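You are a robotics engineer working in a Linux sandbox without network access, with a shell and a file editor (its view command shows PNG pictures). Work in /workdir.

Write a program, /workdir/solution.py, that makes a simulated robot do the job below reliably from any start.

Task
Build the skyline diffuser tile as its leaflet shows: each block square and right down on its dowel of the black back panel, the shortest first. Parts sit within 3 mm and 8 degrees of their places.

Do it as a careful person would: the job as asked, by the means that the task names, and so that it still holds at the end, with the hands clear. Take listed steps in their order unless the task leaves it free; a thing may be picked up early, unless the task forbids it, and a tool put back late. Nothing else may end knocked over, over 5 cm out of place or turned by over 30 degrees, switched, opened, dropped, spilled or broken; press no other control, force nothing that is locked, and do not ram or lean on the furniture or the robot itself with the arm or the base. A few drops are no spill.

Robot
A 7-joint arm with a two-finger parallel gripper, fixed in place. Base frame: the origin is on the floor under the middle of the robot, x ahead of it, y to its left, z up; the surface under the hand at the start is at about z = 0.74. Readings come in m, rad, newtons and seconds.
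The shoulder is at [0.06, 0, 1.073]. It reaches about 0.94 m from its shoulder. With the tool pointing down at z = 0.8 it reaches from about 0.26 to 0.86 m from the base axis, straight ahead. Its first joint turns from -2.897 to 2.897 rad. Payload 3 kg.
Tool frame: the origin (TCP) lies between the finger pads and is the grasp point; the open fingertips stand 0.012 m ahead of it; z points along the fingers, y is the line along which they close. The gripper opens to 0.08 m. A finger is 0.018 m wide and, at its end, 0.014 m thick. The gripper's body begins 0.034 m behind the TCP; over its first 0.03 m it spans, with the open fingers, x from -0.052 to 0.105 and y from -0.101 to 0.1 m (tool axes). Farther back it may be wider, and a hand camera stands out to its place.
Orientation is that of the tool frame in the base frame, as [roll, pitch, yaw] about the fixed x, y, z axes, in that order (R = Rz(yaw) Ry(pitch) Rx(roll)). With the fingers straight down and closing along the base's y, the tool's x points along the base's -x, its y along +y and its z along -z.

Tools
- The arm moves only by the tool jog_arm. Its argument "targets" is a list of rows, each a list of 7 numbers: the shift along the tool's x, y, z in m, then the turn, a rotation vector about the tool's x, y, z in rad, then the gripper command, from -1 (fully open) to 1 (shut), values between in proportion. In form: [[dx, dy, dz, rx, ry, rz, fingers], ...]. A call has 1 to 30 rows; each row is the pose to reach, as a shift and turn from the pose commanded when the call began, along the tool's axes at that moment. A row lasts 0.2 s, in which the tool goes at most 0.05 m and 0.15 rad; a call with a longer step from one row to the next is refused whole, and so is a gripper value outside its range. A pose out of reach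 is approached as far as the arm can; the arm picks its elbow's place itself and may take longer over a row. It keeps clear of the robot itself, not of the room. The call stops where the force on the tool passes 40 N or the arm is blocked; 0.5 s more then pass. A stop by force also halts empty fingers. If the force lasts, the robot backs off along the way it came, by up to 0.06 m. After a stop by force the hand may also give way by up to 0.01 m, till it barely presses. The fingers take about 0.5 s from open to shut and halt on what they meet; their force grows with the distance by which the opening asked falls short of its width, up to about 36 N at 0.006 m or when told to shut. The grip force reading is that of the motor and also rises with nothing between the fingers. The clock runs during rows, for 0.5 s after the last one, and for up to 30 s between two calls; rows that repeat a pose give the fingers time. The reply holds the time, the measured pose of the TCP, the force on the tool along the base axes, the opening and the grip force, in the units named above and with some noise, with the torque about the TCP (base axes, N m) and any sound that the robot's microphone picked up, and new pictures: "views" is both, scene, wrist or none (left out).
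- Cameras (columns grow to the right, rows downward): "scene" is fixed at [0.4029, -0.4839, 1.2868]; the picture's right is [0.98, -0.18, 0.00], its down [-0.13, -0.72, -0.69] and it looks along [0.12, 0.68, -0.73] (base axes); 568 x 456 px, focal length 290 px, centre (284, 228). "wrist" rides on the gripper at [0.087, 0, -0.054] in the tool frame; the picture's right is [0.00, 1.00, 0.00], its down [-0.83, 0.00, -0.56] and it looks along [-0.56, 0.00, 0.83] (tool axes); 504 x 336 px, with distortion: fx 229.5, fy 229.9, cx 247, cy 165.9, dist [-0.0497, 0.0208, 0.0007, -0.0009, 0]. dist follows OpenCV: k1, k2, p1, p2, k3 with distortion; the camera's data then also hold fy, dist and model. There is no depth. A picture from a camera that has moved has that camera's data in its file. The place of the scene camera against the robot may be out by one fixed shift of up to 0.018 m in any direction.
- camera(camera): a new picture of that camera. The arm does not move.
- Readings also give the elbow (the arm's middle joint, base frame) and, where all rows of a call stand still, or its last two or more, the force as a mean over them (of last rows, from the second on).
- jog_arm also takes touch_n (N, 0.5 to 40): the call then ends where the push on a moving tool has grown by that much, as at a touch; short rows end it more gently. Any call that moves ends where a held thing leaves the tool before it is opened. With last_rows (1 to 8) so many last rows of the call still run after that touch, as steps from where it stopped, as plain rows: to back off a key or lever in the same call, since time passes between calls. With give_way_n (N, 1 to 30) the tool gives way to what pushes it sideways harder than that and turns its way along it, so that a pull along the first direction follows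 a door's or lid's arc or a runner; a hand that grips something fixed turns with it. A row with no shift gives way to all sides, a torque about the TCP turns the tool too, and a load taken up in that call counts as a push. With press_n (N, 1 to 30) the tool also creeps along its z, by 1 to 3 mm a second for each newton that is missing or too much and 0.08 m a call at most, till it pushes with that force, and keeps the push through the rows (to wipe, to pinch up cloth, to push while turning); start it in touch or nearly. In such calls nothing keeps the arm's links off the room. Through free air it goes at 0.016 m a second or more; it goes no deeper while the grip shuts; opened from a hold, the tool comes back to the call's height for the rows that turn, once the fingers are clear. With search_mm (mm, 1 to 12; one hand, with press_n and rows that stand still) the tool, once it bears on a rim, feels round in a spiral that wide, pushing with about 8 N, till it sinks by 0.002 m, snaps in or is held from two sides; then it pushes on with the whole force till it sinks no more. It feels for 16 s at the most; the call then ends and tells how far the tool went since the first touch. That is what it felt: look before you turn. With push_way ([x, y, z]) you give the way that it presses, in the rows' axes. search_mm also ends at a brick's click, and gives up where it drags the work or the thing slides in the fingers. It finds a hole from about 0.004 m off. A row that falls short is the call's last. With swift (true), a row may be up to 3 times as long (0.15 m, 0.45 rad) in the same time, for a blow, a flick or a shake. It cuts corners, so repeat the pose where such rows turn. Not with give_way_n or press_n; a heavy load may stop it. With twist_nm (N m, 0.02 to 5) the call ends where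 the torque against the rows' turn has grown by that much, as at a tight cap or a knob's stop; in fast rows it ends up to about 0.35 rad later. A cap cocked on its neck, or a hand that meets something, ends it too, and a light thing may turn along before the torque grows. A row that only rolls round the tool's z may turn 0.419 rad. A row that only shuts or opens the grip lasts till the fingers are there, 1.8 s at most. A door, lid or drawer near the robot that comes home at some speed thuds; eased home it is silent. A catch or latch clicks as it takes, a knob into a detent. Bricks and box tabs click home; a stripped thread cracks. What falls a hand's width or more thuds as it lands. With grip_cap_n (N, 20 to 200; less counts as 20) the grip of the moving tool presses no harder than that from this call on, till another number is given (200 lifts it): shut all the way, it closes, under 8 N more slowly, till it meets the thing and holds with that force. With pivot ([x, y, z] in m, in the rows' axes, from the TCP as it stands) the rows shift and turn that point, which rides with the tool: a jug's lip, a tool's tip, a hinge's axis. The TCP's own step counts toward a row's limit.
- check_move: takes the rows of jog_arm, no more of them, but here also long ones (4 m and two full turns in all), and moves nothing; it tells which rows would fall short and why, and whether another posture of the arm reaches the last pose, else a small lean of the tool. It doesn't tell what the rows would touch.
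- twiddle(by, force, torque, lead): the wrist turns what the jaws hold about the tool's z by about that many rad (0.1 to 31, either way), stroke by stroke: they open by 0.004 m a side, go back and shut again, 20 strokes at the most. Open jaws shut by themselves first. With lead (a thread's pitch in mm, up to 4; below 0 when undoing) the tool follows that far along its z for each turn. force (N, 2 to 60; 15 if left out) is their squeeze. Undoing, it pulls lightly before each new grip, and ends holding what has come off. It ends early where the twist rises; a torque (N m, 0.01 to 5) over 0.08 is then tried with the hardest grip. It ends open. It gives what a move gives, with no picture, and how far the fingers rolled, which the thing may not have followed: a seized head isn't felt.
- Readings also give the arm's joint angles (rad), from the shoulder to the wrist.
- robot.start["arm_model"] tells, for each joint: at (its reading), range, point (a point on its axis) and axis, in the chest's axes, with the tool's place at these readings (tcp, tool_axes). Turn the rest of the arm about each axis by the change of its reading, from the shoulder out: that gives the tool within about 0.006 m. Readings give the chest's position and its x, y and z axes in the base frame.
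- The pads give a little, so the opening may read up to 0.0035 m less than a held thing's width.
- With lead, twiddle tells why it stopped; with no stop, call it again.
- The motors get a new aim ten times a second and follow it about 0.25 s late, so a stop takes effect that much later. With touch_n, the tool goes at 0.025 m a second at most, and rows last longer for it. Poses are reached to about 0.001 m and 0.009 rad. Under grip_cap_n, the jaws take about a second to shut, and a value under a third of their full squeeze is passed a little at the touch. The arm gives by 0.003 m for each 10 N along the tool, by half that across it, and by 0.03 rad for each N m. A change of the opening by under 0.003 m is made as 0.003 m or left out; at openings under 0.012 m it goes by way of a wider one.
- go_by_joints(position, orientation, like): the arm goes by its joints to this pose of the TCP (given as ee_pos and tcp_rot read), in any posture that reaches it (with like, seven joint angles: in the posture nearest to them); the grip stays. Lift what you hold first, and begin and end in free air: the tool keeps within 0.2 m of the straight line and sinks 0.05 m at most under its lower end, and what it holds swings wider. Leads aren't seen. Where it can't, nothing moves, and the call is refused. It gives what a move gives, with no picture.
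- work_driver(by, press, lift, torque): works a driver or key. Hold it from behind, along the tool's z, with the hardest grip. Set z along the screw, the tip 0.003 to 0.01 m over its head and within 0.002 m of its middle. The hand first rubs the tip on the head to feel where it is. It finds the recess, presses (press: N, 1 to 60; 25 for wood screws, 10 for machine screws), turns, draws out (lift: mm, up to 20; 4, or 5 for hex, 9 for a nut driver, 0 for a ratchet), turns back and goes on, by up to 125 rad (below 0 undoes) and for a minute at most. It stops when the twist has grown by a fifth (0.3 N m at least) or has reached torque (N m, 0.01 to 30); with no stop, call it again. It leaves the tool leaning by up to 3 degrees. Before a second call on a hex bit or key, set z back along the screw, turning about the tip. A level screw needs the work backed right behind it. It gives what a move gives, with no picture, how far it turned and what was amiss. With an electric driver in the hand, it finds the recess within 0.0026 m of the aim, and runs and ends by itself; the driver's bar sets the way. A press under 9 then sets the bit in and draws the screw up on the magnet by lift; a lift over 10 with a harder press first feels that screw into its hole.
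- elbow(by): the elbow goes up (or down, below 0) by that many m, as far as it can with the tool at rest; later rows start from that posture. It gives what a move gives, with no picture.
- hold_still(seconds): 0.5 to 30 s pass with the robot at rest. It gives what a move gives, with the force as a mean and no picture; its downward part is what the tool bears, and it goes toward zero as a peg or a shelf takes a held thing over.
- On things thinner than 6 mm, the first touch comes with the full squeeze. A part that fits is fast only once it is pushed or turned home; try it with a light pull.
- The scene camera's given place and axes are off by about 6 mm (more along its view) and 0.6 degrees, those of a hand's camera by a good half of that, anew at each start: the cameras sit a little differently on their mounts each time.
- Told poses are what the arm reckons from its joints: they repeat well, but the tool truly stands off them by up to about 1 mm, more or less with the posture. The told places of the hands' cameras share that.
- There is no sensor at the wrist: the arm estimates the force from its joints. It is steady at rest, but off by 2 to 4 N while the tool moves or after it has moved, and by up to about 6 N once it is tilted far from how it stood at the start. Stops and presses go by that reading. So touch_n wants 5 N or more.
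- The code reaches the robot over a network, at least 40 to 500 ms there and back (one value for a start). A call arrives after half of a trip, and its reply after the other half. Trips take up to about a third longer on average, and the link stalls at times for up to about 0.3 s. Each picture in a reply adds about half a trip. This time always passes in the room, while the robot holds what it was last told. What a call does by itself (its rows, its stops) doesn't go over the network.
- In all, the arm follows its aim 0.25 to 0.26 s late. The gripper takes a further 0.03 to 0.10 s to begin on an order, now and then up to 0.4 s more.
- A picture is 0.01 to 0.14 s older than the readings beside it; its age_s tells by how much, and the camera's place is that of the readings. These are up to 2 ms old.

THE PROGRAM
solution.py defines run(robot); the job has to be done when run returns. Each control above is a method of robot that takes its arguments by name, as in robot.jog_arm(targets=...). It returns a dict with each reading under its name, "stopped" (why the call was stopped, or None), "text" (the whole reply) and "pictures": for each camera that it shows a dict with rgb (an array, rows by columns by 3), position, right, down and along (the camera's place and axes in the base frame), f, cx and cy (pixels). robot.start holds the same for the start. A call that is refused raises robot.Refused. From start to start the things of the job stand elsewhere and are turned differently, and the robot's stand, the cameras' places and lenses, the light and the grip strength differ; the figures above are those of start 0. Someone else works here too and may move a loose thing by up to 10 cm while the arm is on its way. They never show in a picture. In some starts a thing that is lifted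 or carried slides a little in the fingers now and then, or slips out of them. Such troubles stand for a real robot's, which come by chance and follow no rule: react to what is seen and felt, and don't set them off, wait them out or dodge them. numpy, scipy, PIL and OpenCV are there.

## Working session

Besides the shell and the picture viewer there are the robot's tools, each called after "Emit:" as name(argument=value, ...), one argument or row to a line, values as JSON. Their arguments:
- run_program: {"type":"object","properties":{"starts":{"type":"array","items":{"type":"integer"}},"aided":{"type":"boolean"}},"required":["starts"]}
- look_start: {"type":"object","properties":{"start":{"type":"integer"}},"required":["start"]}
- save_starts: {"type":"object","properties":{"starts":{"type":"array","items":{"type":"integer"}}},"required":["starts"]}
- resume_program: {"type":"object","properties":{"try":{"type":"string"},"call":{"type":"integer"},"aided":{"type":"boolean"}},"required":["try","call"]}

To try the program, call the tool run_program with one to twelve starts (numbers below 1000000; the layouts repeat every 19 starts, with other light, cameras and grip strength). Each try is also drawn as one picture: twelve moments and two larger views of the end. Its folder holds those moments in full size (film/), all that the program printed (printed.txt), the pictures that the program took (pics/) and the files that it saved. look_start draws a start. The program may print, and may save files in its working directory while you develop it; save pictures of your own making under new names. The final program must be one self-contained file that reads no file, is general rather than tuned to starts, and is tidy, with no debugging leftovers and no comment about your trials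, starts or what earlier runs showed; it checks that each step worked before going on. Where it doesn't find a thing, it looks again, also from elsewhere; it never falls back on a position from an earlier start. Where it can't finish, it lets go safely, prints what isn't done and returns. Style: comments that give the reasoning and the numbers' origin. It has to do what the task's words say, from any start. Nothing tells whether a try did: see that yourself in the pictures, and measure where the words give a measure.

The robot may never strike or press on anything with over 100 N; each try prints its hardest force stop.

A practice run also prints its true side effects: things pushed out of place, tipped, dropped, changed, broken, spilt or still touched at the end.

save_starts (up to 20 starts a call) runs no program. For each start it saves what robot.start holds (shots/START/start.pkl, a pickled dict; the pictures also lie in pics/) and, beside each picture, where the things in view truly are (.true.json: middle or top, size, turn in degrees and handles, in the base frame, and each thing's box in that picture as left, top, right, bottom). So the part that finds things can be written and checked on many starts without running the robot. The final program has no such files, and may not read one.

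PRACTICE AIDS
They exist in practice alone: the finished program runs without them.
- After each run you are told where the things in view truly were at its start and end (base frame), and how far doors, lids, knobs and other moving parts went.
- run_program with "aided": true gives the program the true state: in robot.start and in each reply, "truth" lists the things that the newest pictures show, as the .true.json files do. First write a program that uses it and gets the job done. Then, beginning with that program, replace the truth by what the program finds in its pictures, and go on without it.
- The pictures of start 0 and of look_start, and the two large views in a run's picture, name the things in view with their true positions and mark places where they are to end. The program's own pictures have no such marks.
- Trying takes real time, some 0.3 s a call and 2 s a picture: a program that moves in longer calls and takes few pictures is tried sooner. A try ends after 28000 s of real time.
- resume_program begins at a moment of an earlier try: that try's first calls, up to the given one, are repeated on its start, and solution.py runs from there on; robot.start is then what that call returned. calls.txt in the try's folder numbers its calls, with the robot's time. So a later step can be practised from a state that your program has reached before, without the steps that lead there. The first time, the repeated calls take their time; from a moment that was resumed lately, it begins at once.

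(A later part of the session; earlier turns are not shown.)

```bash
cd /workdir/dev; cat parts/70_plan* parts/75_bench*
```

```text
# ------------------------------------------------------------------------------ planning grips

def hand_parts(opening):
    """The hand as boxes in the tool frame, from the robot's description and its pictures."""
    spans = [((-0.052, 0.052), (-0.102, 0.102), (-0.10, -0.034)),       # the gripper's body
             ((0.052, 0.106), (-0.025, 0.025), (-0.08, -0.034)),        # the camera on its stalk
             ((-0.065, 0.065), (-0.09, 0.09), (-0.30, -0.10))]          # the wrist, with its handle
    for side in (-1, 1):
        for thickness, along in ((0.015, (-0.002, FINGERTIP)), (0.026, (-0.034, -0.002))):
            spans.append(((-0.0095, 0.0095), sorted(side * (opening / 2 + np.array([0, thickness]))), along))
    return [Box(pose(np.mean(span, 1)), np.ptp(span, axis=1)) for span in np.array(spans)]


def posture(poses):
    """For tool poses, with the elbow up: how far the wrist is from the shoulder, and how far it is bent.

    From the arm's model: the wrist lies 0.207 m behind the TCP and 0.088 m aside, at best towards
    the shoulder. The links are 0.327 and 0.393 m long; the forearm's axis runs 0.21 rad below its link.
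    """
    along = poses[..., :3, 2]
    flange = poses[..., :3, 3] - 0.207 * along - SHOULDER
    wrist = flange - 0.088 * unit(flange - np.sum(flange * along, -1, keepdims=True) * along)
    stretch = np.linalg.norm(wrist, axis=-1)
    corner = np.arccos(np.clip((stretch ** 2 + 0.393 ** 2 - 0.327 ** 2) / (2 * 0.393 * stretch), -1, 1))
    forearm = np.arcsin(unit(wrist)[..., 2]) - corner - 0.21
    return stretch, forearm - np.arctan2(along[..., 2], np.sum(along * unit(wrist * (1, 1, 0)), -1))


def strain(poses, rise=0.14):
    """The cost of tool poses for the arm, if it also has to rise from them.

    The stretch can run from 0.21 to 0.72 m. The wrist bends back to -0.58; but at 0 two of its
    joints line up, and there the arm tends to wind itself up.
    """
    lean, turned = np.arccos(np.clip(-poses[..., 2, 2], -1, 1)), twist(poses)
    stretches, bends = zip(*(posture(pose(UP * rise * share) @ poses) for share in (0, 0.5, 1)))
    far, near, bend = stretches[0], np.min(stretches, axis=0), np.min(bends, axis=0)
    # The last stretch before each limit costs more and more. Past a lean of 60 degrees the wrist
    # would come down to the table.
    cost = ((lean / 0.5) ** 2 + 0.15 * turned ** 2 + 6 * np.maximum(0.2 - bend, 0)
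            + 40 * (np.maximum(far - 0.67, 0) + np.maximum(0.26 - near, 0)))
    possible = (lean < 1.06) & (far < 0.713) & (near > 0.22) & (bend > -0.5) & (turned > -1.9) & (turned < 3.35)
    return np.where(possible, cost, np.inf)


def grips(block):
    """The tool's poses in the block's frame that hold two opposite sides, and their costs."""
    # The hand may come from any side in the pads' plane, and grip either end, lightly or deeply.
    tips = np.radians(np.arange(0, 360, 10))
    ends = block.size[2] / 2 - np.array([-0.001, 0.003, 0.010, 0.018])
    poses = np.array([pose((x, 0, z), pointing_down(0, tip))
                      for x, z, tip in lattice((-0.01, 0, 0.01), np.r_[ends, -ends], tips)])
    shape = block.moved_to(np.eye(4))
    poses = poses[clearances(poses, hand_parts(FULLY_OPEN)[:3], [shape])[:, 0] > 0.006]
    pad = lattice(np.linspace(-0.008, 0.008, 5), [0], np.linspace(-0.011, 0.011, 12))
    covered = np.mean(shape.distance(pad @ np.swapaxes(poses[:, :3, :3], 1, 2) + poses[:, None, :3, 3]) < 0, 1)
    # A full pad holds best, but a deep grip hides more of the block from the camera.
    buried = np.maximum(-shape.distance(poses[:, :3, 3]) - 0.012, 0)
    poses, cost = poses[covered > 0.4], (4 * (1 - covered) + 100 * buried)[covered > 0.4]
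    return np.concatenate([quarter @ poses for quarter in QUARTER_TURNS]), np.tile(cost, 4)


def presses(block):
    """As grips, but for the tips of the shut fingers resting on the middle of the uppermost face."""
    top = apply(block.at, FACE_NORMALS[np.argmax(FACE_NORMALS @ block.axes[2])] * block.size / 2)
    poses = []
    for yaw, lean in lattice(np.arange(12) * np.pi / 6, np.arange(-2, 4) * 0.3):
        axes = pointing_down(yaw, lean)
        poses.append(pose(top - axes @ (-0.009 * np.sign(lean), 0, FINGERTIP), axes))       # their lowest edge
    return np.linalg.inv(block.at) @ np.array(poses), np.zeros(len(poses))


@dataclass
class Task:
    """Any one of some blocks is to come to any one of some goals."""
    action: Callable        # carries out the move that is chosen
    blocks: list
    goals: list             # of (the block's pose, cost)
    slot: tuple = None      # if the goals are on the panel
    pressing: bool = False  # with the fingertips on the block, instead of a grip


@dataclass
class Move:
    """A way to do a task."""
    cost: float
    task: Task
    block: Box
    grip: np.ndarray        # the tool's pose in the block's frame
    opening: float          # of the fingers on the way down to the block
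    goal: np.ndarray        # the block's pose at the end
    in_way: list            # loose blocks that have to be cleared away first

    @property
    def ends(self):
        """The tool's poses at the start and at the goal."""
        return [self.block.at @ self.grip, self.goal @ self.grip]


class Planner:
    """Rates the ways to move one block among the other things. A cost of 1 is a lean of 30 degrees."""

    def __init__(self, bench, block, slot=None, pinned=()):
        self.bench, self.block = bench, block
        self.fixed = bench.fixed(but=slot)
        self.loose = [other for other in bench.loose if other is not block]
        # Clearing a block away costs more than any awkward grip; the pinned ones have to stay.
        self.clearing = [np.inf if other in pinned else 15 for other in self.loose]

    def rate(self, at, holds, opening):
        """The costs of holds on the block at poses (one of the two, or both), and the loose blocks in the way."""
        tools = at @ holds
        # A grip off the block's middle has to bear its weight with the pads' twist.
        cost = strain(tools) + 60 * np.linalg.norm((tools - at)[:, :2, 3], axis=1)
        in_way = np.zeros((len(tools), len(self.loose)), bool)
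        some = np.flatnonzero(cost < np.inf)
        gaps = clearances(tools[some], hand_parts(opening), self.fixed + self.loose)
        # Fixed things are known to about 1 mm and loose ones to 2 or 3, so the hand needs 2.5 and
        # 5 mm of room, and likes 15.
        in_way[some] = gaps[:, len(self.fixed):] < 0.005
        cost[some] += np.sum(np.clip(1 - gaps / 0.015, 0, 1) ** 2, 1)
        cost += np.where(in_way, self.clearing, 0).sum(1)
        cost[some[gaps[:, :len(self.fixed)].min(1) < 0.0025]] = np.inf
        # Things that are not part of the kit are known only as places where no table was seen.
        cost[some] += np.minimum(40 * self.bench.overhang(tools[some]), 3)
        return cost, in_way

    def costs_to_stand_up(self, poses):
        """What it would cost to take the block up again from each pose, with a grip that can stand it upright."""
        holds, cost = grips(self.block)
        leans = np.arccos(np.clip(-holds[:, 2, 2], -1, 1))
        holds, cost = holds[leans < 1], (cost + (leans / 0.5) ** 2)[leans < 1]
        return [min(np.min(cost + self.rate(at, holds, OPENINGS[1])[0]), 40) for at in poses]

    def moves(self, task):
        """The ways to do the task with this block."""
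        block = self.block
        holds, cost = presses(block) if task.pressing else grips(block)
        *openings, release = (0, 0, 0) if task.pressing else (*OPENINGS, RELEASE)
        # A wide opening forgives more, a narrow one fits between things.
        wide, narrow = (self.rate(block.at, holds, opening) for opening in openings)
        use_wide = wide[0] < narrow[0] + 0.5
        cost = cost + np.where(use_wide, wide[0], narrow[0] + 0.5)
        in_way = np.where(use_wide[:, None], wide[1], narrow[1])
        some = np.flatnonzero(cost < np.inf)
        for goal, goal_cost in task.goals:      # the best 25 for each leave enough to fall back on
            there, in_way_there = self.rate(goal, holds[some], release)
            total = cost[some] + there + goal_cost
            for k in np.argsort(total)[:25]:
                if total[k] < np.inf:
                    yield Move(total[k], task, block, holds[some[k]], openings[not use_wide[some[k]]], goal,
                               list(itertools.compress(self.loose, in_way[some[k]] | in_way_there[k])))


# ------------------------------------------------------------------------------ the bench

def viewpoint(target, yaw, lean, distance):
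    """The tool's pose that shows the target a little above the picture's middle, clear of the fingers."""
    axes = pointing_down(yaw, lean)
    sight = np.array([-np.sin(CAMERA_SLANT + 0.08), 0, np.cos(CAMERA_SLANT + 0.08)])
    return pose(target - axes @ (CAMERA + distance * sight), axes)


class Bench:
    """What is known of the things on the table, and the looking that keeps it up to date."""

    def __init__(self, arm):
        self.arm = arm
        self.panel = None
        self.plan = {}              # slot: colour
        self.leaflets = []
        self.loose = []
        self.placed = {}            # slot: block
        self.down = set()           # slots whose blocks were seen from close by, or felt, to be right down
        self.held = None            # the block in the hand, with its pose in the tool frame
        self.last_seen = {}         # colour: where a block was when it was last lost sight of
        self.bare = 0               # over the grid, 1 where nothing unknown stands

    @property
    def table(self):
        return self.panel.top - PANEL[2] if self.panel else TABLE

    @property
    def blocks(self):
        return self.loose + list(self.placed.values())

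    @property
    def things(self):
        """All that is known to be on the table, but for the dowels."""
        return self.blocks + self.leaflets + self.panel.clamps + [self.panel.board]

    def berths(self, margin):
        """The leaflets with a margin round them: they are light, and found to about 8 mm only."""
        return [Box(leaflet.at, leaflet.size + 2 * margin) for leaflet in self.leaflets]

    def fixed(self, but=None):
        """The obstacles that cannot be cleared away."""
        return ([self.panel.table, self.panel.board] + self.panel.clamps + self.berths(0.01)
                + [self.placed.get(slot) or self.panel.dowel(slot) for slot in SLOTS if slot != but])

    def missing(self, colour):
        """How many blocks of the colour are not accounted for."""
        return list(self.plan.values()).count(colour) - sum(block.colour == colour for block in self.blocks)

    def forget(self, block):
        self.loose = [other for other in self.loose if other is not block]
        self.last_seen[block.colour] = block.centre * (1, 1, 0) + UP * self.table

    def stands(self, block):
        """Whether the block is upright on the table, hole down."""
        return block.tilt < 0.1 and abs(block.top - block.size[2] - self.table) < 0.005

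    def misfit(self, slot, block):
        """How far a block is from its place in the slot: aside, too high, turned."""
        shift = block.centre - self.panel.seated(slot, block.colour).centre
        return np.hypot(*shift[:2]), shift[2], abs(wrap(heading(block.axes[:, 0]) - self.panel.yaw, np.pi / 2))

    def faulty(self, slot):
        """Whether the block in the slot is not yet known to be right down and square."""
        return slot not in self.down or self.misfit(slot, self.placed[slot])[2] > SQUARE

    # --- Moving and looking

    def route(self, start, target, held):
        """Up, across and down: over the leaflets, and above any block, even one that was moved unseen."""
        parts = hand_parts(FULLY_OPEN) + [held] * (held is not None)
        layer = Box(pose(UP * self.table), (4, 4, 2 * max(HEIGHTS.values())))
        obstacles = [layer] + self.berths(0.02) + self.blocks       # the arm lags, and so cuts corners
        for height in np.arange(min(start[2, 3], target[2, 3]), self.table + 0.5, 0.01):
            up, over = (shifted(at, UP * max(height - at[2, 3], 0)) for at in (start, target))
            if clearances(np.array([up] + way(up, over, 0.04, 0.2)), parts, obstacles).min() > 0.015:
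                break
        return up, over, target

    def travel(self, target):
        self.arm.go(*self.route(self.arm.aim, target, self.held))

    def view_from(self, targets):
        """A list with one view, from the first of the poses that the arm can reach; else an empty one."""
        for target in targets:
            route = self.route(self.arm.aim, target, None)
            if self.arm.can_reach(*route):
                with suppress(Setback):
                    self.arm.go(*route)
                    return [self.arm.look()]
                break       # what was in the way of this pose would be in that of the next, too
        return []

    def views_from(self, places, aside=0):
        """Views from those of the places, given in the panel's frame, that the arm gets to."""
        return [view for x, y, z, yaw, lean in places for view in
                self.view_from([pose(self.panel.point(x, y, z) + aside, pointing_down(self.panel.yaw + yaw, lean))])]

    def views_around(self, spot):
        """Up to four close views of a spot from all round, as the reach and the leaflets allow."""
        views = []
        for side in (3, 1.5, 0, -1.5):      # from 0.23 m, a pixel is a millimetre
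            targets = np.array([viewpoint(spot, azimuth(spot) + side + aside, lean, distance)
                                for distance in (0.23, 0.3) for lean in (-0.15, 0.15, -0.4, 0.4)
                                for aside in (0, 0.35, -0.35)])
            usable = clearances(targets, hand_parts(FULLY_OPEN), self.berths(0.02) + self.blocks).min(1) > 0.02
            usable &= (strain(targets, 0) < np.inf) & (posture(targets)[1] > 0.1)
            usable &= targets[:, 2, 3] > self.table + 0.13
            views += self.view_from(targets[usable & (self.overhang(targets) < 0.3)][:8])
        return views

    def screens(self, views, but=None, blind=()):
        """Per view, the known things, which may hide a block."""
        return [view.screen([box for box in self.things if box is not but], blind) for view in views]

    def screens_for_new(self, views, colour):
        """The same for a block that is not known yet: known things of its colour would be taken for it."""
        alike = [block for block in self.blocks if block.colour == colour]
        return self.screens(views, blind=alike + self.panel.clamps * (colour in ("white", "grey")))

    # --- The panel and the leaflet

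    def find_panel(self):
        """Looks down on likely places, then sweeps the reach, until the panel is recognised."""
        arm = self.arm
        spots = [spot for camera in ("scene", "wrist")
                 for spot in spot_panel(View(arm.robot.start, camera), (0.4, 0), 0.7, 0.005)[:2]]
        places = [np.array([x, y, 0]) for _, x, y, _ in sorted(spots, reverse=True)]
        sweep = [turn(angle * UP) @ (0.55, 0, 0) for angle in (0, 0.7, -0.7, 1.4, -1.4)]
        height = TABLE + 0.3        # above the leaflets, which stand 0.27 m high
        with suppress(Setback):
            arm.rise(max(height - arm.aim[2, 3], 0))
        while places or sweep:
            sweeping = not places
            near = (places or sweep).pop(0)
            yaw = azimuth(near)
            target = pose(near + UP * height - 0.03 * turn(yaw * UP)[:, 0], pointing_down(yaw, 0.35))
            for view in self.view_from([target]):
                self.panel = recognise_panel(view, near)
                if self.panel:
                    arm.reference = view.reference
                    return view
                if sweeping:
                    places += [np.array([x, y, 0]) for _, x, y, _ in spot_panel(view, near, 0.35, 0.005)[:1]]
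        raise GiveUp("the back panel was not found")

    def calibrate(self, views):
        """Settles the panel's pose and the hand camera's mount."""
        mount_leeway = [0.005] * 3 + [0.01] * 3     # a little over the error that the robot states
        self.panel, share = fit_panel(views, self.panel, [0.01, 0.01, 0.003, 0, 0, 0.03], mount_leeway,
                                      (8, 5, 3, 2, 1.5))
        print("panel", self.panel.at[:3, 3].round(4), round(self.panel.yaw, 4), round(share, 2))  #D
        if share < 0.6:
            raise GiveUp("the pictures of the back panel do not agree")
        # Pictures from above tell the height to 2 mm only, so the stated one is kept if they allow it.
        if abs(self.table - TABLE) < 0.004:
            level = Panel(shifted(self.panel.at, UP * (TABLE - self.table)))
            self.panel, _ = fit_panel(views, level, [0.01, 0.01, 0, 0, 0, 0.03], mount_leeway, (4, 2, 1.5))
        self.arm.mount = views[0].mount

    def survey(self):
        """Finds the panel, calibrates the camera on it, reads the leaflet and finds the blocks."""
        wide = [self.find_panel()] + self.views_from(OVERVIEW + READING_PLACES[:1])
        self.calibrate(wide + self.views_from(CALIBRATION_PLACES))
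        further = (view for place in READING_PLACES[1:] for view in self.views_from([place]))
        for view in itertools.chain(reversed(wide), further):
            reading = read_leaflet(view, self.panel)
            if reading:
                break
        else:
            raise GiveUp("the leaflet could not be read")
        self.plan, self.leaflets = reading[0], [reading[1]]
        self.note_bare_table(wide)
        self.loose = self.standing_blocks(wide)
        sheets = (other_leaflets(view, self.panel, self.loose + self.leaflets) for view in reversed(wide))
        self.leaflets += next(filter(None, sheets), [])
        print("plan", " ".join(self.plan.values()), "leaflets", len(self.leaflets), "blocks", len(self.loose))  #D
        self.find_missing(wide)

    def note_bare_table(self, views):
        """Marks the places where these views show the table, or things that are known."""
        known = [box.corners for box in self.blocks + self.panel.clamps + [self.panel.board]]
        for view in views:
            mask = np.maximum(view.wood, view.cover(known, 3)) * view.clear()
            self.bare = np.maximum(self.bare, sample(mask, view.project(self.whole_grid)))

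    def is_bare(self, points):
        """Whether some view saw the table, or known things only, under each point."""
        return sample(self.bare, (points - self.whole_grid[0, 0])[..., 1::-1] / CELL) > 0.5

    def overhang(self, tools):
        """For each pose, the share of the hand and wrist that is over places where anything may stand."""
        points = np.r_[lattice(np.linspace(-0.055, 0.055, 6), np.linspace(-0.11, 0.11, 12), [-0.034]),
                       lattice((0.08, 0.11), (-0.02, 0.02), [-0.034]),
                       lattice((-0.05, 0.05), (-0.05, 0.05), (-0.15, -0.25))]
        return 1 - self.is_bare(points @ np.swapaxes(tools[:, :3, :3], 1, 2) + tools[:, None, :3, 3]).mean(1)

    # --- The blocks

    def grid(self, centre, reach):
        """Points on the table round the centre."""
        ticks = np.arange(-reach, reach, CELL)
        return (lattice(ticks, ticks, [self.table]) + centre * (1, 1, 0)).reshape(len(ticks), len(ticks), 3)

    @cached_property
    def whole_grid(self):
        """As much of the table as the overviews show."""
        return self.grid(self.panel.point(-0.05, -0.08), 0.5)

    def spots_on_table(self, views, screens, colour, height):
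        """Patches of the colour at the height that have table on two opposite sides, unlike the floor's."""
        sides = np.r_[0.04 * compass(8, np.pi), 0.06 * compass(8, np.pi)]       # beyond a block, and its shadow
        return [spot for spot in colour_spots(views, screens, colour, height, self.whole_grid)
                if np.any(self.is_bare(spot + sides) & self.is_bare(spot - sides))
                and min(box.distance(spot) for box in self.leaflets + self.panel.clamps) > 0.01]

    def standing_blocks(self, views):
        """The missing blocks, as far as these views show them standing on the table."""
        rated = []
        for colour in filter(self.missing, HEIGHTS):
            screens = self.screens_for_new(views, colour)
            rated += [resting_block(views, screens, colour, spot, lying=False)
                      for spot in self.spots_on_table(views, screens, colour, HEIGHTS[colour])]
        found = []
        for block, sure in sorted(rated, key=lambda entry: -entry[1]):
            free = all(other.distance(block.centre) > 0.015 for other in found + self.blocks)
            if sure > SURE and free and sum(b.colour == block.colour for b in found) < self.missing(block.colour):
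                found.append(block)
                print("  standing", block.colour, block.centre.round(3), round(sure, 2))  #D
            elif sure > 0.2 and free:  #D
                print("  rejected", block.colour, block.centre.round(3), round(sure, 2))  #D
        return found

    def unexplained_spots(self, views):
        """Patches of the missing blocks' colours where the table was bare before, but is covered now."""
        for colour in filter(self.missing, HEIGHTS):
            spots = self.spots_on_table(views, self.screens_for_new(views, colour), colour, SIDE)
            spots = [spot for spot in spots if self.is_bare(spot)
                     and any(sample(view.clear() - view.wood, view.project(spot - UP * SIDE)) > 0.5 for view in views)]
            for spot in spots[:4]:
                yield colour, spot - UP * SIDE / 2

    def is_gone(self, views, block):
        """Whether the views should show most of a block where it was last seen, but lack its edges."""
        screens = self.screens(views, block)
        shown = rate_poses(views, screens, block.colour, block.at[None])[1][0]
        share = fit_block(views, screens, block, [0.002, 0.002, 0.001, 0, 0, 0.03])[1]
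        if shown > 0.7 and share < 0.65: print("  gone?", block.colour, block.centre.round(3), round(share, 2), round(shown, 2))  #D
        return shown > 0.7 and share < 0.45

    def forget_moved(self, views):
        for block in [block for block in self.loose if self.is_gone(views, block)]:
            self.forget(block)

    def measure_placed(self, views, slot):
        """Finds how a block sits on its dowel. Returns whether it is there; None if the views do not tell."""
        block = self.placed[slot]
        screens = self.screens(views, block)
        seated = self.panel.seated(slot, block.colour)
        leeway = [0.0005, 0.0005, 0.004, 0, 0, 0.05]        # the dowel leaves it 0.6 mm of play
        fitted, share = fit_block(views, screens, seated, leeway, (5, 3, 2, 1.5))
        if share < 0.7:         # it may be turned, or stand proud, by more than the fit reaches
            poses = variations(seated.at, lattice([0], [0], np.arange(0, 0.012, 0.002)),
                               lattice([0], [0], np.radians(np.arange(-45, 45, 3))))
            other = fit_block(views, screens, best_pose(views, screens, block.colour, poses), leeway)
            if other[1] > share + 0.15:
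                fitted, share = other
        shown = rate_poses(views, screens, block.colour, fitted.at[None])[1][0]
        print("  seated", slot, (difference(seated.at, fitted.at) * 1000).round(1)[[0, 1, 2, 5]], "shown %.2f share %.2f" % (shown, share))  #D
        if shown < 0.15 or 0.4 < share < 0.6:       # mostly hidden among taller ones
            return None
        if share > 0.5:
            block.at = fitted.at
        return share > 0.5

    def inspect_tile(self):
        """Measures the blocks on the panel again; those that have left their dowels are forgotten."""
        views = self.views_from(TILE_PLACES) if self.placed else []
        if not views:
            return
        gone = {slot for slot in self.placed if self.measure_placed(views, slot) is False}
        if any(map(self.missing, HEIGHTS)):     # a missing block may lie on top of those that were pressed home
            gone -= self.down
        for slot in gone:
            self.forget(self.placed.pop(slot))
        # From so far, a block's height shows to about 2.5 mm.
        self.down = {slot for slot in self.down - gone if self.misfit(slot, self.placed[slot])[1] < 0.005}

    def search(self, aside=0):
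        """Brings everything up to date after a setback."""
        self.arm.unwind()
        self.inspect_tile()
        views = self.views_from(OVERVIEW, aside)
        if views:
            self.forget_moved(views)
            self.find_missing(views, aside)

    def hunt(self, colour):
        """Searches again, from other places each time, for a block that has not turned up."""
        missing = self.missing(colour)
        for aside in 0.08 * compass(3):
            self.search(aside)
            if self.missing(colour) < missing:
                return
        raise GiveUp(f"the next {colour} block cannot be found")

    def find_missing(self, views, aside=0):
        """Follows up the leads that the views give; if blocks are still missing, looks further out."""
        self.note_bare_table(views)
        tried = []
        for places in ((), OUTSKIRTS):
            if any(map(self.missing, HEIGHTS)):
                more = self.views_from(places, aside)
                self.note_bare_table(more)
                views = views + more
                standing = [(block.colour, block.centre) for block in self.standing_blocks(views)]
                remembered = list(self.last_seen.items())
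                for colour, spot in itertools.chain(standing, self.unexplained_spots(views), remembered):
                    if self.missing(colour) and all(c != colour or np.linalg.norm(s - spot) > 0.04 for c, s in tried):
                        tried.append((colour, spot))
                        self.examine(colour, spot)

    def examine(self, colour, spot):
        """Looks closely at a spot, and notes the block that is there, however it lies."""
        views = self.views_around(spot)
        print("  examine", colour, spot.round(3), len(views))  #D
        if len(views) < 2:
            return
        self.forget_moved(views)
        block, sure = self.locate(views, colour, spot)
        if sure < SURE:
            return
        # The end with the hole is the lower one. A plain face varies by under 0.07, a hole by over 0.15.
        screens = self.screens(views)
        lower, upper = (hole_shows(views, screens, block, end) for end in (-1, 1))
        print("    holes", lower, upper)  #D
        if (upper or 0.11) > (lower or 0.11):
            block.at = block.at @ pose(axes=turn([np.pi, 0, 0]))
        print("    found", colour, block.centre.round(4), block.axes[:, 2].round(2), round(sure, 2))  #D
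        for slot in SLOTS:
            aside, high, _ = self.misfit(slot, block)
            if self.plan[slot] == colour and block.tilt < 0.1 and aside < 0.003 and high < 0.009:
                self.placed[slot] = block       # it has fallen onto its dowel
                return
        self.loose.append(block)

    def locate(self, views, colour, spot):
        """The pose of a block near the spot, but for which end is which; and the certainty."""
        screens, for_new = self.screens(views), self.screens_for_new(views, colour)
        grid = self.grid(spot, 0.1)
        # It may stand or lie on the table; or stand on the panel, down on a dowel or on top of one.
        rests = ((SIDE, True), (HEIGHTS[colour], False), (HEIGHTS[colour] + PANEL[2], False),
                 (HEIGHTS[colour] + PANEL[2] + DOWEL[2], False))
        rated = [resting_block(views, screens, colour, top, lying) for height, lying in rests
                 for top in colour_spots(views, for_new, colour, height, grid)[:2]]
        print("    rated", [round(float(s), 2) for _, s in rated])  #D

        def best_possible():
            possible = [(block, sure) for block, sure in rated if self.is_possible(block)]
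            return max(possible, key=lambda entry: entry[1], default=(None, 0))

        if best_possible()[1] < 2 * SURE:       # none of these fits really well; it may lean on something
            # Free to take any pose, these always fit a little better.
            rated += [(block, sure - 0.05) for block, sure in
                      tumbled_blocks(views, for_new, colour, grid, self.things + [self.panel.table])]
            print("    tumbled", round(max(s for _, s in rated[-10:]), 2))  #D
        return best_possible()

    def is_possible(self, block):
        """Whether a block can rest there: it touches something, but is not inside anything."""
        solids, dowels = (clearances(np.eye(4)[None], [block], boxes).min()
                          for boxes in (self.things + [self.panel.table], [self.panel.dowel(s) for s in SLOTS]))
        # A neighbour may have been shoved by a few mm since it was measured; a dowel may be in the hole.
        return solids > -0.008 and min(solids, dowels) < 0.005
```

```bash
cd /workdir/dev; cat parts/80_job*
```

```text
# ------------------------------------------------------------------------------ the job

class Builder:
    """Takes the blocks and sets them on their dowels."""

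    def __init__(self, robot):
        self.arm = Arm(robot)
        self.bench = Bench(self.arm)
        self.tried = []             # the tool's poses at both ends of the move in hand
        self.failed = []            # the same, of moves that went wrong
        self.dead_ends = []         # places where no grip could take a block
        self.repairs = dict.fromkeys(SLOTS, 0)

    # --- Choosing

    def plan(self, tasks, pinned=()):
        """The move to make now: for the first of the tasks that can be done, or to make room for that one.

        pinned: loose blocks that have to be worked round, as they wait for this move or cannot be shifted.
        """
        for task in tasks:
            stuck = list(pinned)
            while len(stuck) < 4 and (move := self.choose(task, stuck)):
                if not move.in_way:
                    return move
                # The tallest block in the way is set aside first, clear of the hand and the wrist.
                block = max(move.in_way, key=lambda other: other.top)
                avoid = [apply(tool, (0, 0, -back)) for tool in move.ends for back in (0, 0.08, 0.16)]
                if first := self.plan(self.ways_to_shift(block, avoid), stuck + [move.block]):
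                    return first
                stuck.append(block)
        return None

    def choose(self, task, pinned):
        """The cheapest move for the task that the arm can make."""
        moves = [move for block in task.blocks for move in Planner(self.bench, block, task.slot, pinned).moves(task)]
        moves = sorted(moves, key=lambda move: move.cost)[:1500]
        for move in moves:      # what went wrong before is tried another way, if there is one
            for tool, other in itertools.product(move.ends, self.failed):
                move.cost += 2 * np.all(abs(difference(tool, other)) < [0.02] * 3 + [0.25] * 3)
        moves.sort(key=lambda move: move.cost)
        # The costs know the arm's reach only roughly, so the robot is asked; 40 questions at most.
        for _ in range(40):
            if not moves:
                break
            move = moves.pop(0)
            take, put = move.ends
            above, held = shifted(take, UP * APPROACH), move.block.moved_to(np.linalg.inv(move.grip))
            if self.arm.can_reach(above, take, *([put] if task.pressing else self.bench.route(take, put, held))):
                print("press" if task.pressing else "move", move.block.colour, "cost %.1f lean %.0f %.0f twist %.0f %.0f" % (move.cost, np.degrees(np.arccos(min(1, -take[2, 2]))), np.degrees(np.arccos(min(1, -put[2, 2]))), np.degrees(twist(take)), np.degrees(twist(put))), move.grip[:3, 3].round(3), move.opening, [b.colour for b in move.in_way], _)  #D
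                return move
            end = int(self.arm.can_reach(above, take))      # which end is at fault
            moves = [other for other in moves if abs(other.ends[end] - move.ends[end]).max() > 0.005]
        return None

    def place_costs(self, block, places, avoid=()):
        """Of places on the table for the block: they should be bare, roomy and well within reach."""
        bench = self.bench
        room = np.min([box.distance(places) for box in bench.fixed()[1:] + bench.loose if box is not block]
                      + [np.linalg.norm((places - point)[:, :2], axis=1) - 0.075 for point in avoid], axis=0)
        bare = bench.is_bare(places[:, None] + lattice(*[np.linspace(-0.1, 0.1, 11)] * 2, [0])).mean(1)
        reach = np.linalg.norm((places - SHOULDER)[:, :2], axis=1)
        # The hand spans 0.1 m each way; the arm is nimblest from 0.4 to 0.65 m out.
        cost = 30 * np.maximum(0.13 - room, 0) + 20 * (1 - bare) + 20 * np.maximum(abs(reach - 0.525) - 0.125, 0)
        return cost, room

    def free_places(self, block, avoid=()):
        """A few free places on the table, with their costs; not far from the block, but off the points to avoid."""
        places = self.bench.whole_grid[::10, ::10].reshape(-1, 3)
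        footprint = lattice(*[np.linspace(-0.06, 0.06, 9)] * 2, [0])        # of the open fingers, any way round
        places = places[self.bench.is_bare(places[:, None] + footprint).all(1)]
        cost, room = self.place_costs(block, places, avoid)
        cost += 3 * np.linalg.norm(places - block.centre, axis=1)
        chosen = []
        for k in np.argsort(cost):
            if room[k] > 0.06 and all(np.linalg.norm(places[k] - other) > 0.08 for other, _ in chosen):
                chosen.append((places[k], cost[k]))
        return chosen[:4]

    def table_goals(self, block, lying=False, avoid=()):
        """Poses, with costs, in which the block can be let go to stand, or lie, on a free part of the table.

        A quarter turn is about all that the hand can give it so close to the table. So a fallen block may
        also be set on an edge, two fifths of the way to its tipping point, and do the rest by itself.
        """
        tipping = np.arctan2(SIDE, block.size[2])
        rest, spare = (np.pi / 2, np.pi / 2 - tipping) if lying else (0, tipping)
        shorts = [0] if self.bench.stands(block) else [0, 0.4 * spare]
        rests = [(pose(axes=turn([0, rest + short, 0])) @ quarter, 1.5 * (short > 0))
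                 for short in shorts for quarter in QUARTER_TURNS]
        rests = [(shifted(at, UP * block.moved_to(at).top), extra) for at, extra in rests]
        sites = [(pose(place, turn((azimuth(place) + yaw) * UP)), cost)
                 for place, cost in self.free_places(block, avoid) for yaw in np.arange(8) * np.pi / 4]
        if lying:       # it is laid where it is easy to stand up next
            later = Planner(self.bench, block).costs_to_stand_up([site @ rests[0][0] for site, _ in sites])
            sites = [(site, cost + more) for (site, cost), more in zip(sites, later)]
        return [(site @ at, cost + extra) for site, cost in sites for at, extra in rests]

    def drag_goals(self, block, avoid):
        """Poses, with costs, to which the block can be slid."""
        bench = self.bench
        pulls = 0.07 * compass(12)      # enough to make room for a finger and for the hand's lean
        costs, _ = self.place_costs(block, (block.centre + pulls) * (1, 1, 0) + UP * bench.table, avoid)
        others = [box for box in bench.fixed()[1:] + bench.loose if box is not block]
        goals = []
        for pull, cost in zip(pulls, costs):
            passed = np.array([pose(share * pull) for share in (0.3, 0.6, 1)])
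            blocked = clearances(passed, [block], others).min(1) < -0.002       # it may touch something now
            again = sum(np.linalg.norm(block.centre + pull - place) < 0.05 for place in self.dead_ends)
            goals.append((shifted(block.at, pull), cost + 3 * blocked.sum() + 4 * again))
        return goals

    def ways_to_shift(self, block, avoid=()):
        """Tasks that stand a block on a free part of the table, or lead up to that; the most direct first."""
        yield Task(self.carry, [block], self.table_goals(block, False, avoid))
        if not self.bench.stands(block):        # one upside down, or hemmed in, is first laid elsewhere
            yield Task(self.carry, [block], self.table_goals(block, True, [*avoid, block.centre]))
        yield Task(self.drag, [block], self.drag_goals(block, avoid), pressing=True)

    def ways_to_fill(self, slot, blocks):
        """Tasks that set one of the blocks into the slot; or, if no one grip suits both ends, shift it first."""
        seated = self.bench.panel.seated(slot, blocks[0].colour)
        yield Task(self.fill, blocks, [(seated.at @ quarter, 0) for quarter in QUARTER_TURNS], slot)
        for block in blocks:
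            yield from self.ways_to_shift(block)

    def way_to_mend(self, slot):
        """The task of turning a block square on its dowel; or, if it is square, of pressing it down."""
        block = self.bench.placed[slot]
        turned = wrap(heading(block.axes[:, 0]) - self.bench.panel.yaw, np.pi / 2)
        goals = [(nudged(block.at, np.r_[0, 0, 0, -turned * UP]), 0)]
        if abs(turned) > SQUARE:
            return Task(self.square_up, [block], goals, slot)
        return Task(self.press_down, [block], goals, slot, pressing=True)

    # --- Taking

    def sight(self, block):
        """Measures the block that the hand is going for; someone may have moved it meanwhile."""
        bench = self.bench
        views = [self.arm.look()]
        leeway = [0.003, 0.003, 0, 0, 0, 0.05]      # it stays on what it rests on
        fitted, share = fit_block(views, bench.screens(views, block), block, leeway, (6, 4, 2, 1.5))
        print("  sight", (difference(block.at, fitted.at) * 1000).round(1)[[0, 1, 2, 5]], "share %.2f" % share)  #D
        if share < 0.35:        # the bare table offers an edge by chance at a fifth of the points
            bench.forget(block)
            raise Setback(f"the {block.colour} block is not where it was")
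        block.at = fitted.at
        if any(bench.is_gone(views, other) for other in bench.loose
               if other is not block and other.distance(block.centre) < 0.2):
            raise Setback("a block near the hand has been moved")

    def take(self, move):
        """Goes down round the block in two steps, with a look before each, and grips it."""
        arm, bench, block = self.arm, self.bench, move.block
        take, _ = move.ends
        out = unit(UP - take[:3, 1] * take[2, 1])       # upwards, but along the pads
        over = block.top - take[2, 3] + FINGERTIP + 0.015       # the fingertips 15 mm over its top
        arm.set_fingers(move.opening)
        bench.travel(shifted(take, out * over + UP * (APPROACH - over)))
        for height in (over, 0):
            self.sight(block)
            target = shifted(block.at @ move.grip, out * height)
            arm.glide(pose(arm.tool[:3, 3], target[:3, :3]))
            if not arm.feel(target[:3, 3] - arm.tool[:3, 3], step=0.04):
                raise Setback("the hand touched something on its way down")
        self.sight(block)
        arm.set_fingers(0)
        print("  width %.4f" % arm.reply["width"], arm.reply["grasp_force"])  #D
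        bench.forget(block)
        # The pads give, so the opening reads up to 3.5 mm less than the block's width.
        if not SIDE - 0.005 < arm.reply["width"] < SIDE + 0.002:
            raise Setback(f"the fingers did not close on the {block.colour} block")
        arm.holding = True
        # The pads centre the block and square it up; along them it stays where it was seen.
        planned, seen = np.linalg.inv(move.grip), np.linalg.inv(arm.tool) @ block.at
        bench.held = block.moved_to(nudged(planned, difference(planned, seen) * (1, 0, 1, 0, 1, 0)))

    @property
    def in_hand(self):
        """The held block, with its pose in the base frame."""
        return self.bench.held.moved_to(self.arm.tool @ self.bench.held.at)

    def measure_held(self):
        """Finds how the block sits in the hand now."""
        fitted = fit_held(self.arm.look(), self.in_hand)
        self.bench.held = fitted.moved_to(np.linalg.inv(self.arm.tool) @ fitted.at)

    # --- Setting down

    def tool_for(self, at):
        """The tool's pose that brings the held block to a pose."""
        return at @ np.linalg.inv(self.bench.held.at)

    def hand_fits(self, goal, slot=None):
        """Whether the hand has room to bring the block to the goal, as it sits in the fingers now."""
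        obstacles = self.bench.fixed(but=slot) + self.bench.loose
        return clearances(self.tool_for(goal)[None], hand_parts(RELEASE), obstacles).min() > 0

    def foot_height(self):
        """Of the held block's lower face, over the panel."""
        block = self.in_hand
        return apply(block.at, -UP * block.size[2] / 2)[2] - self.bench.panel.top

    def stages(self, slot, margin):
        """(height, sideways offset) at which to pass each neighbour's top, and then the dowel's.

        The gaps are only 1 mm. So the block keeps away from the neighbour whose top comes next;
        along those that it has passed already it can slide.
        """
        bench = self.bench
        towards = {}
        for other, block in bench.placed.items():
            step = np.array([other[0] - slot[0], slot[1] - other[1], 0])
            if abs(step).max() == 1:
                towards[block.size[2]] = towards.get(block.size[2], 0) + step
        return [(height, -margin * bench.panel.at[:3, :3] @ np.sign(towards[height]))
                for height in sorted(towards, reverse=True)] + [(DOWEL[2], np.zeros(3))]

    def lower(self, slot, goal, aside, margin):
        """Lowers the block past its neighbours and onto its dowel, until it meets something."""
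        arm = self.arm
        stages = self.stages(slot, margin)
        height, offset = stages[0]
        for above in (0.02, 0.013, 0.006):
            # Joint friction differs with the direction, so the aim is corrected on the way down.
            at = offset + aside + UP * (height + above)
            arm.glide(self.tool_for(shifted(goal, at)))
        for height, offset in stages:
            path = np.array([offset + aside + UP * (height + above) for above in (0.004, -0.005)])
            # The arm is springy: a block can be held up by 3 mm before the force tells.
            if not arm.feel(path - at) or self.foot_height() > path[-1, 2] + 0.003:
                return
            at = path[-1]
        arm.feel(-at - UP * 0.012)      # aimed below the panel, so that it ends at a touch

    def press_home(self, height):
        """Presses harder and harder until height() says that the block is down: dowels may be tight."""
        for force in (20, 30, 38):      # the robot stops by itself at 40
            self.arm.feel(-UP * (max(height(), 0) + 0.025), force)      # the arm gives 3 mm for each 10 N
            print("   pressed", force, round(height() * 1000, 1))  #D
            if height() < SEATED:
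                return True
        return False

    def insert(self, slot, goal):
        """Sets the held block on its dowel and presses it right down."""
        arm, bench = self.arm, self.bench
        hover = self.stages(slot, 0)[0][0] + 0.025
        bench.travel(self.tool_for(shifted(goal, UP * hover)))
        # The hole's chamfer catches the dowel from about 3 mm off; further tries ring that area.
        for attempt, aside in enumerate(np.r_[np.zeros((2, 3)), 0.0025 * compass(6)]):
            self.measure_held()
            if not self.hand_fits(goal, slot):
                raise Setback("the block has slid too far in the fingers")
            self.lower(slot, goal, aside, 0.003 if attempt else 0.0015)     # a wider berth after a miss
            print("   rest", ((apply(arm.tool @ bench.held.at, -UP * bench.held.size[2] / 2) - bench.panel.foot(slot)) * 1000).round(1), (difference(goal, arm.tool @ self.bench.held.at)[3:] * 1000).round(0))  #D
            if self.foot_height() < DOWEL[2] - 0.004:       # higher up it stands on the dowel's tip
                self.press_home(self.foot_height)
                if self.foot_height() < DOWEL[2] / 2:
                    return
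            arm.rise(max(hover - self.foot_height(), 0))
        raise Setback("the block does not go onto its dowel")

    def let_go(self):
        """Opens the fingers and lifts them off the block."""
        self.bench.held = None
        self.arm.set_fingers(RELEASE)
        self.arm.rise(0.06)

    def sink(self):
        """Lowers the held block onto what is below. If it pivots between the pads, no touch may be felt."""
        self.arm.feel(-UP * (self.in_hand.corners[:, 2].min() - self.bench.table + 0.012))

    def set_down(self, goal):
        """Sets the held block on the table."""
        self.bench.travel(self.tool_for(shifted(goal, UP * 0.03)))
        self.measure_held()
        if self.hand_fits(goal):
            self.arm.glide(self.tool_for(shifted(goal, UP * 0.012)))
        self.sink()
        block = self.in_hand
        self.let_go()
        self.find_again(block)

    def put_away(self):
        """Sets the held block on the table as its grip allows: standing, lying, or else just as it hangs."""
        arm, bench, block = self.arm, self.bench, self.in_hand
        lowest = np.r_[block.centre[:2], block.corners[:, 2].min()]
        goals = (self.table_goals(block) + [(at, cost + 3) for at, cost in self.table_goals(block, lying=True)]
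                 + [(shifted(block.at, place - lowest), cost + 6) for place, cost in self.free_places(block)])
        poses, costs = np.array([at for at, _ in goals]).reshape(-1, 4, 4), [cost for _, cost in goals]
        rated, in_way = Planner(bench, block).rate(poses, np.linalg.inv(bench.held.at), RELEASE)
        for k in [k for k in np.argsort(rated + costs) if rated[k] < np.inf and not in_way[k].any()][:20]:
            if arm.can_reach(*bench.route(arm.aim, self.tool_for(poses[k]), bench.held)):
                print("  put away", poses[k][:3, 3].round(3), poses[k][:3, 2].round(2), round(rated[k] + costs[k], 1))  #D
                return self.set_down(poses[k])

    def find_again(self, block):
        """Checks how a block has come to rest after it was let go."""
        missing = self.bench.missing(block.colour)
        self.bench.examine(block.colour, block.centre)
        if self.bench.missing(block.colour) >= missing:
            raise Setback(f"the {block.colour} block is not seen where it was left")

    def check_placed(self, slot):
        """Checks from close by how a block sits on its dowel."""
        seen = self.bench.measure_placed([self.arm.look()], slot)
        if seen is False:
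            raise Setback("the block is not seen on its dowel")
        if seen and self.bench.misfit(slot, self.bench.placed[slot])[1] < SEATED:
            self.bench.down.add(slot)

    # --- The actions

    def fill(self, move):
        """Sets a block into its slot."""
        slot = move.task.slot
        self.take(move)
        self.insert(slot, move.goal)
        self.bench.placed[slot] = self.bench.panel.seated(slot, move.block.colour)
        self.let_go()
        self.check_placed(slot)

    def carry(self, move):
        """Brings a block to another place on the table."""
        self.take(move)
        self.set_down(move.goal)

    def square_up(self, move):
        """Turns a block on its dowel."""
        self.take(move)
        with suppress(Setback):     # the picture will tell how far it has turned
            self.arm.glide(self.tool_for(move.goal))
        self.let_go()
        self.check_placed(move.task.slot)

    def reach_over(self, move):
        """Brings the shut fingers over the block that they are to press on."""
        self.bench.travel(shifted(move.ends[0], UP * APPROACH))
        self.sight(move.block)
        self.arm.set_fingers(0)
        self.arm.glide(shifted(move.ends[0], UP * 0.02))

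    def press_down(self, move):
        """Presses a block right down on its dowel with the fingertips."""
        arm, bench, slot = self.arm, self.bench, move.task.slot
        self.reach_over(move)
        seated = (bench.panel.seated(slot, move.block.colour).at @ move.grip)[2, 3]
        if self.press_home(lambda: arm.tool[2, 3] - seated):
            bench.down.add(slot)
        arm.rise(0.06)
        arm.set_fingers(RELEASE)
        self.check_placed(slot)

    def drag(self, move):
        """Draws a block that no grip can take towards the open, with the fingertips on its top."""
        arm, block = self.arm, move.block
        self.dead_ends.append(block.centre)
        self.reach_over(move)
        arm.feel(-UP * 0.04)
        arm.jog(way(arm.aim, shifted(arm.aim, move.goal[:3, 3] - block.centre), 0.008, 0.1),
                press_n=TOUCH, push_way=(-arm.aim[2, :3]).tolist())
        arm.aim = arm.tool
        arm.rise(0.06)
        arm.set_fingers(OPENINGS[0])
        self.bench.forget(block)
        self.find_again(block.moved_to(move.goal))

    # --- The order of the work

    def free_the_hand(self):
        """Leaves the hand empty and above the blocks, whatever it was doing."""
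        arm, bench = self.arm, self.bench
        for remedy in (self.put_away, arm.unwind, self.put_away, self.sink):
            if arm.holding:
                with suppress(Setback, arm.robot.Refused):
                    remedy()
        if bench.held:
            bench.forget(self.in_hand)
        bench.held = None
        if arm.opening == 0:        # open by 6 mm a side from whatever the fingers have met
            arm.set_fingers(float(np.clip(arm.reply["width"] + 0.012, OPENINGS[1], FULLY_OPEN)))
        with suppress(Setback):
            arm.rise(max(bench.table + 0.13 - arm.aim[2, 3], 0))

    def do(self, tasks, blocks):
        """Makes one move towards one of the tasks, which are about these blocks."""
        move = self.plan(tasks)
        if move is None:
            for block in blocks:        # they may have been seen wrongly
                self.bench.forget(block)
            raise Setback(f"no way was found to get at the {blocks[0].colour} block")
        self.tried = move.ends
        move.task.action(move)
        self.tried = []

    def step(self):
        """Does the next thing that needs doing. Returns False if nothing does."""
        bench = self.bench
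        fallen = sorted((block for block in bench.loose if not bench.stands(block)), key=lambda block: -block.top)
        faulty = [slot for slot in bench.placed if bench.faulty(slot) and self.repairs[slot] < 4]
        empty = [slot for slot in SLOTS if slot not in bench.placed]
        if fallen:      # these first, the uppermost first: one may lie across the dowels or on another
            self.do((task for block in fallen for task in self.ways_to_shift(block)), fallen)
        elif faulty:
            self.repairs[faulty[0]] += 1
            self.do([self.way_to_mend(faulty[0])], [bench.placed[faulty[0]]])
        elif empty:
            slot = min(empty, key=lambda slot: HEIGHTS[bench.plan[slot]])       # the shortest first
            blocks = [block for block in bench.loose if block.colour == bench.plan[slot]]
            if blocks:
                self.do(self.ways_to_fill(slot, blocks), blocks)
            else:
                bench.hunt(bench.plan[slot])
        return bool(fallen or faulty or empty)

    def build(self):
        """Works step by step until a last look at the tile shows nothing left to do."""
        bench = self.bench
        bench.survey()
        most = idle = 0
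        while idle < PATIENCE:
            most, idle = max(most, len(bench.placed)), 0 if len(bench.placed) > most else idle + 1
            try:
                if not self.step():
                    bench.inspect_tile()
                    if not self.step():
                        return
            except (Setback, self.arm.robot.Refused) as setback:
                print(f"Looking again: {setback}.")
                self.failed += self.tried
                self.tried = []
                self.free_the_hand()
                bench.search()
        raise GiveUp("many tries in a row have brought no progress")

    def report(self):
        """Prints what is not done."""
        bench = self.bench
        if not bench.plan:
            print("Not done: no block has been placed.")
        for (row, column), colour in bench.plan.items():
            place = f"place {column + 1} from the left in the {('front', 'back')[row]} row"
            if (row, column) not in bench.placed:
                print(f"Not done: the {colour} block is missing from {place}.")
            elif bench.faulty((row, column)):
                print(f"Not done: the {colour} block in {place} may not be square and right down.")
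        print(f"{len(bench.placed)} of {len(SLOTS)} blocks are on their dowels.")


def run(robot):
    """Builds the tile; if that cannot be done, lets go safely and says what is left."""
    builder = Builder(robot)
    try:
        builder.build()
    except (GiveUp, Setback, robot.Refused) as reason:
        print(f"Stopping: {reason}.")
        with suppress(robot.Refused):
            builder.free_the_hand()
    builder.report()
```

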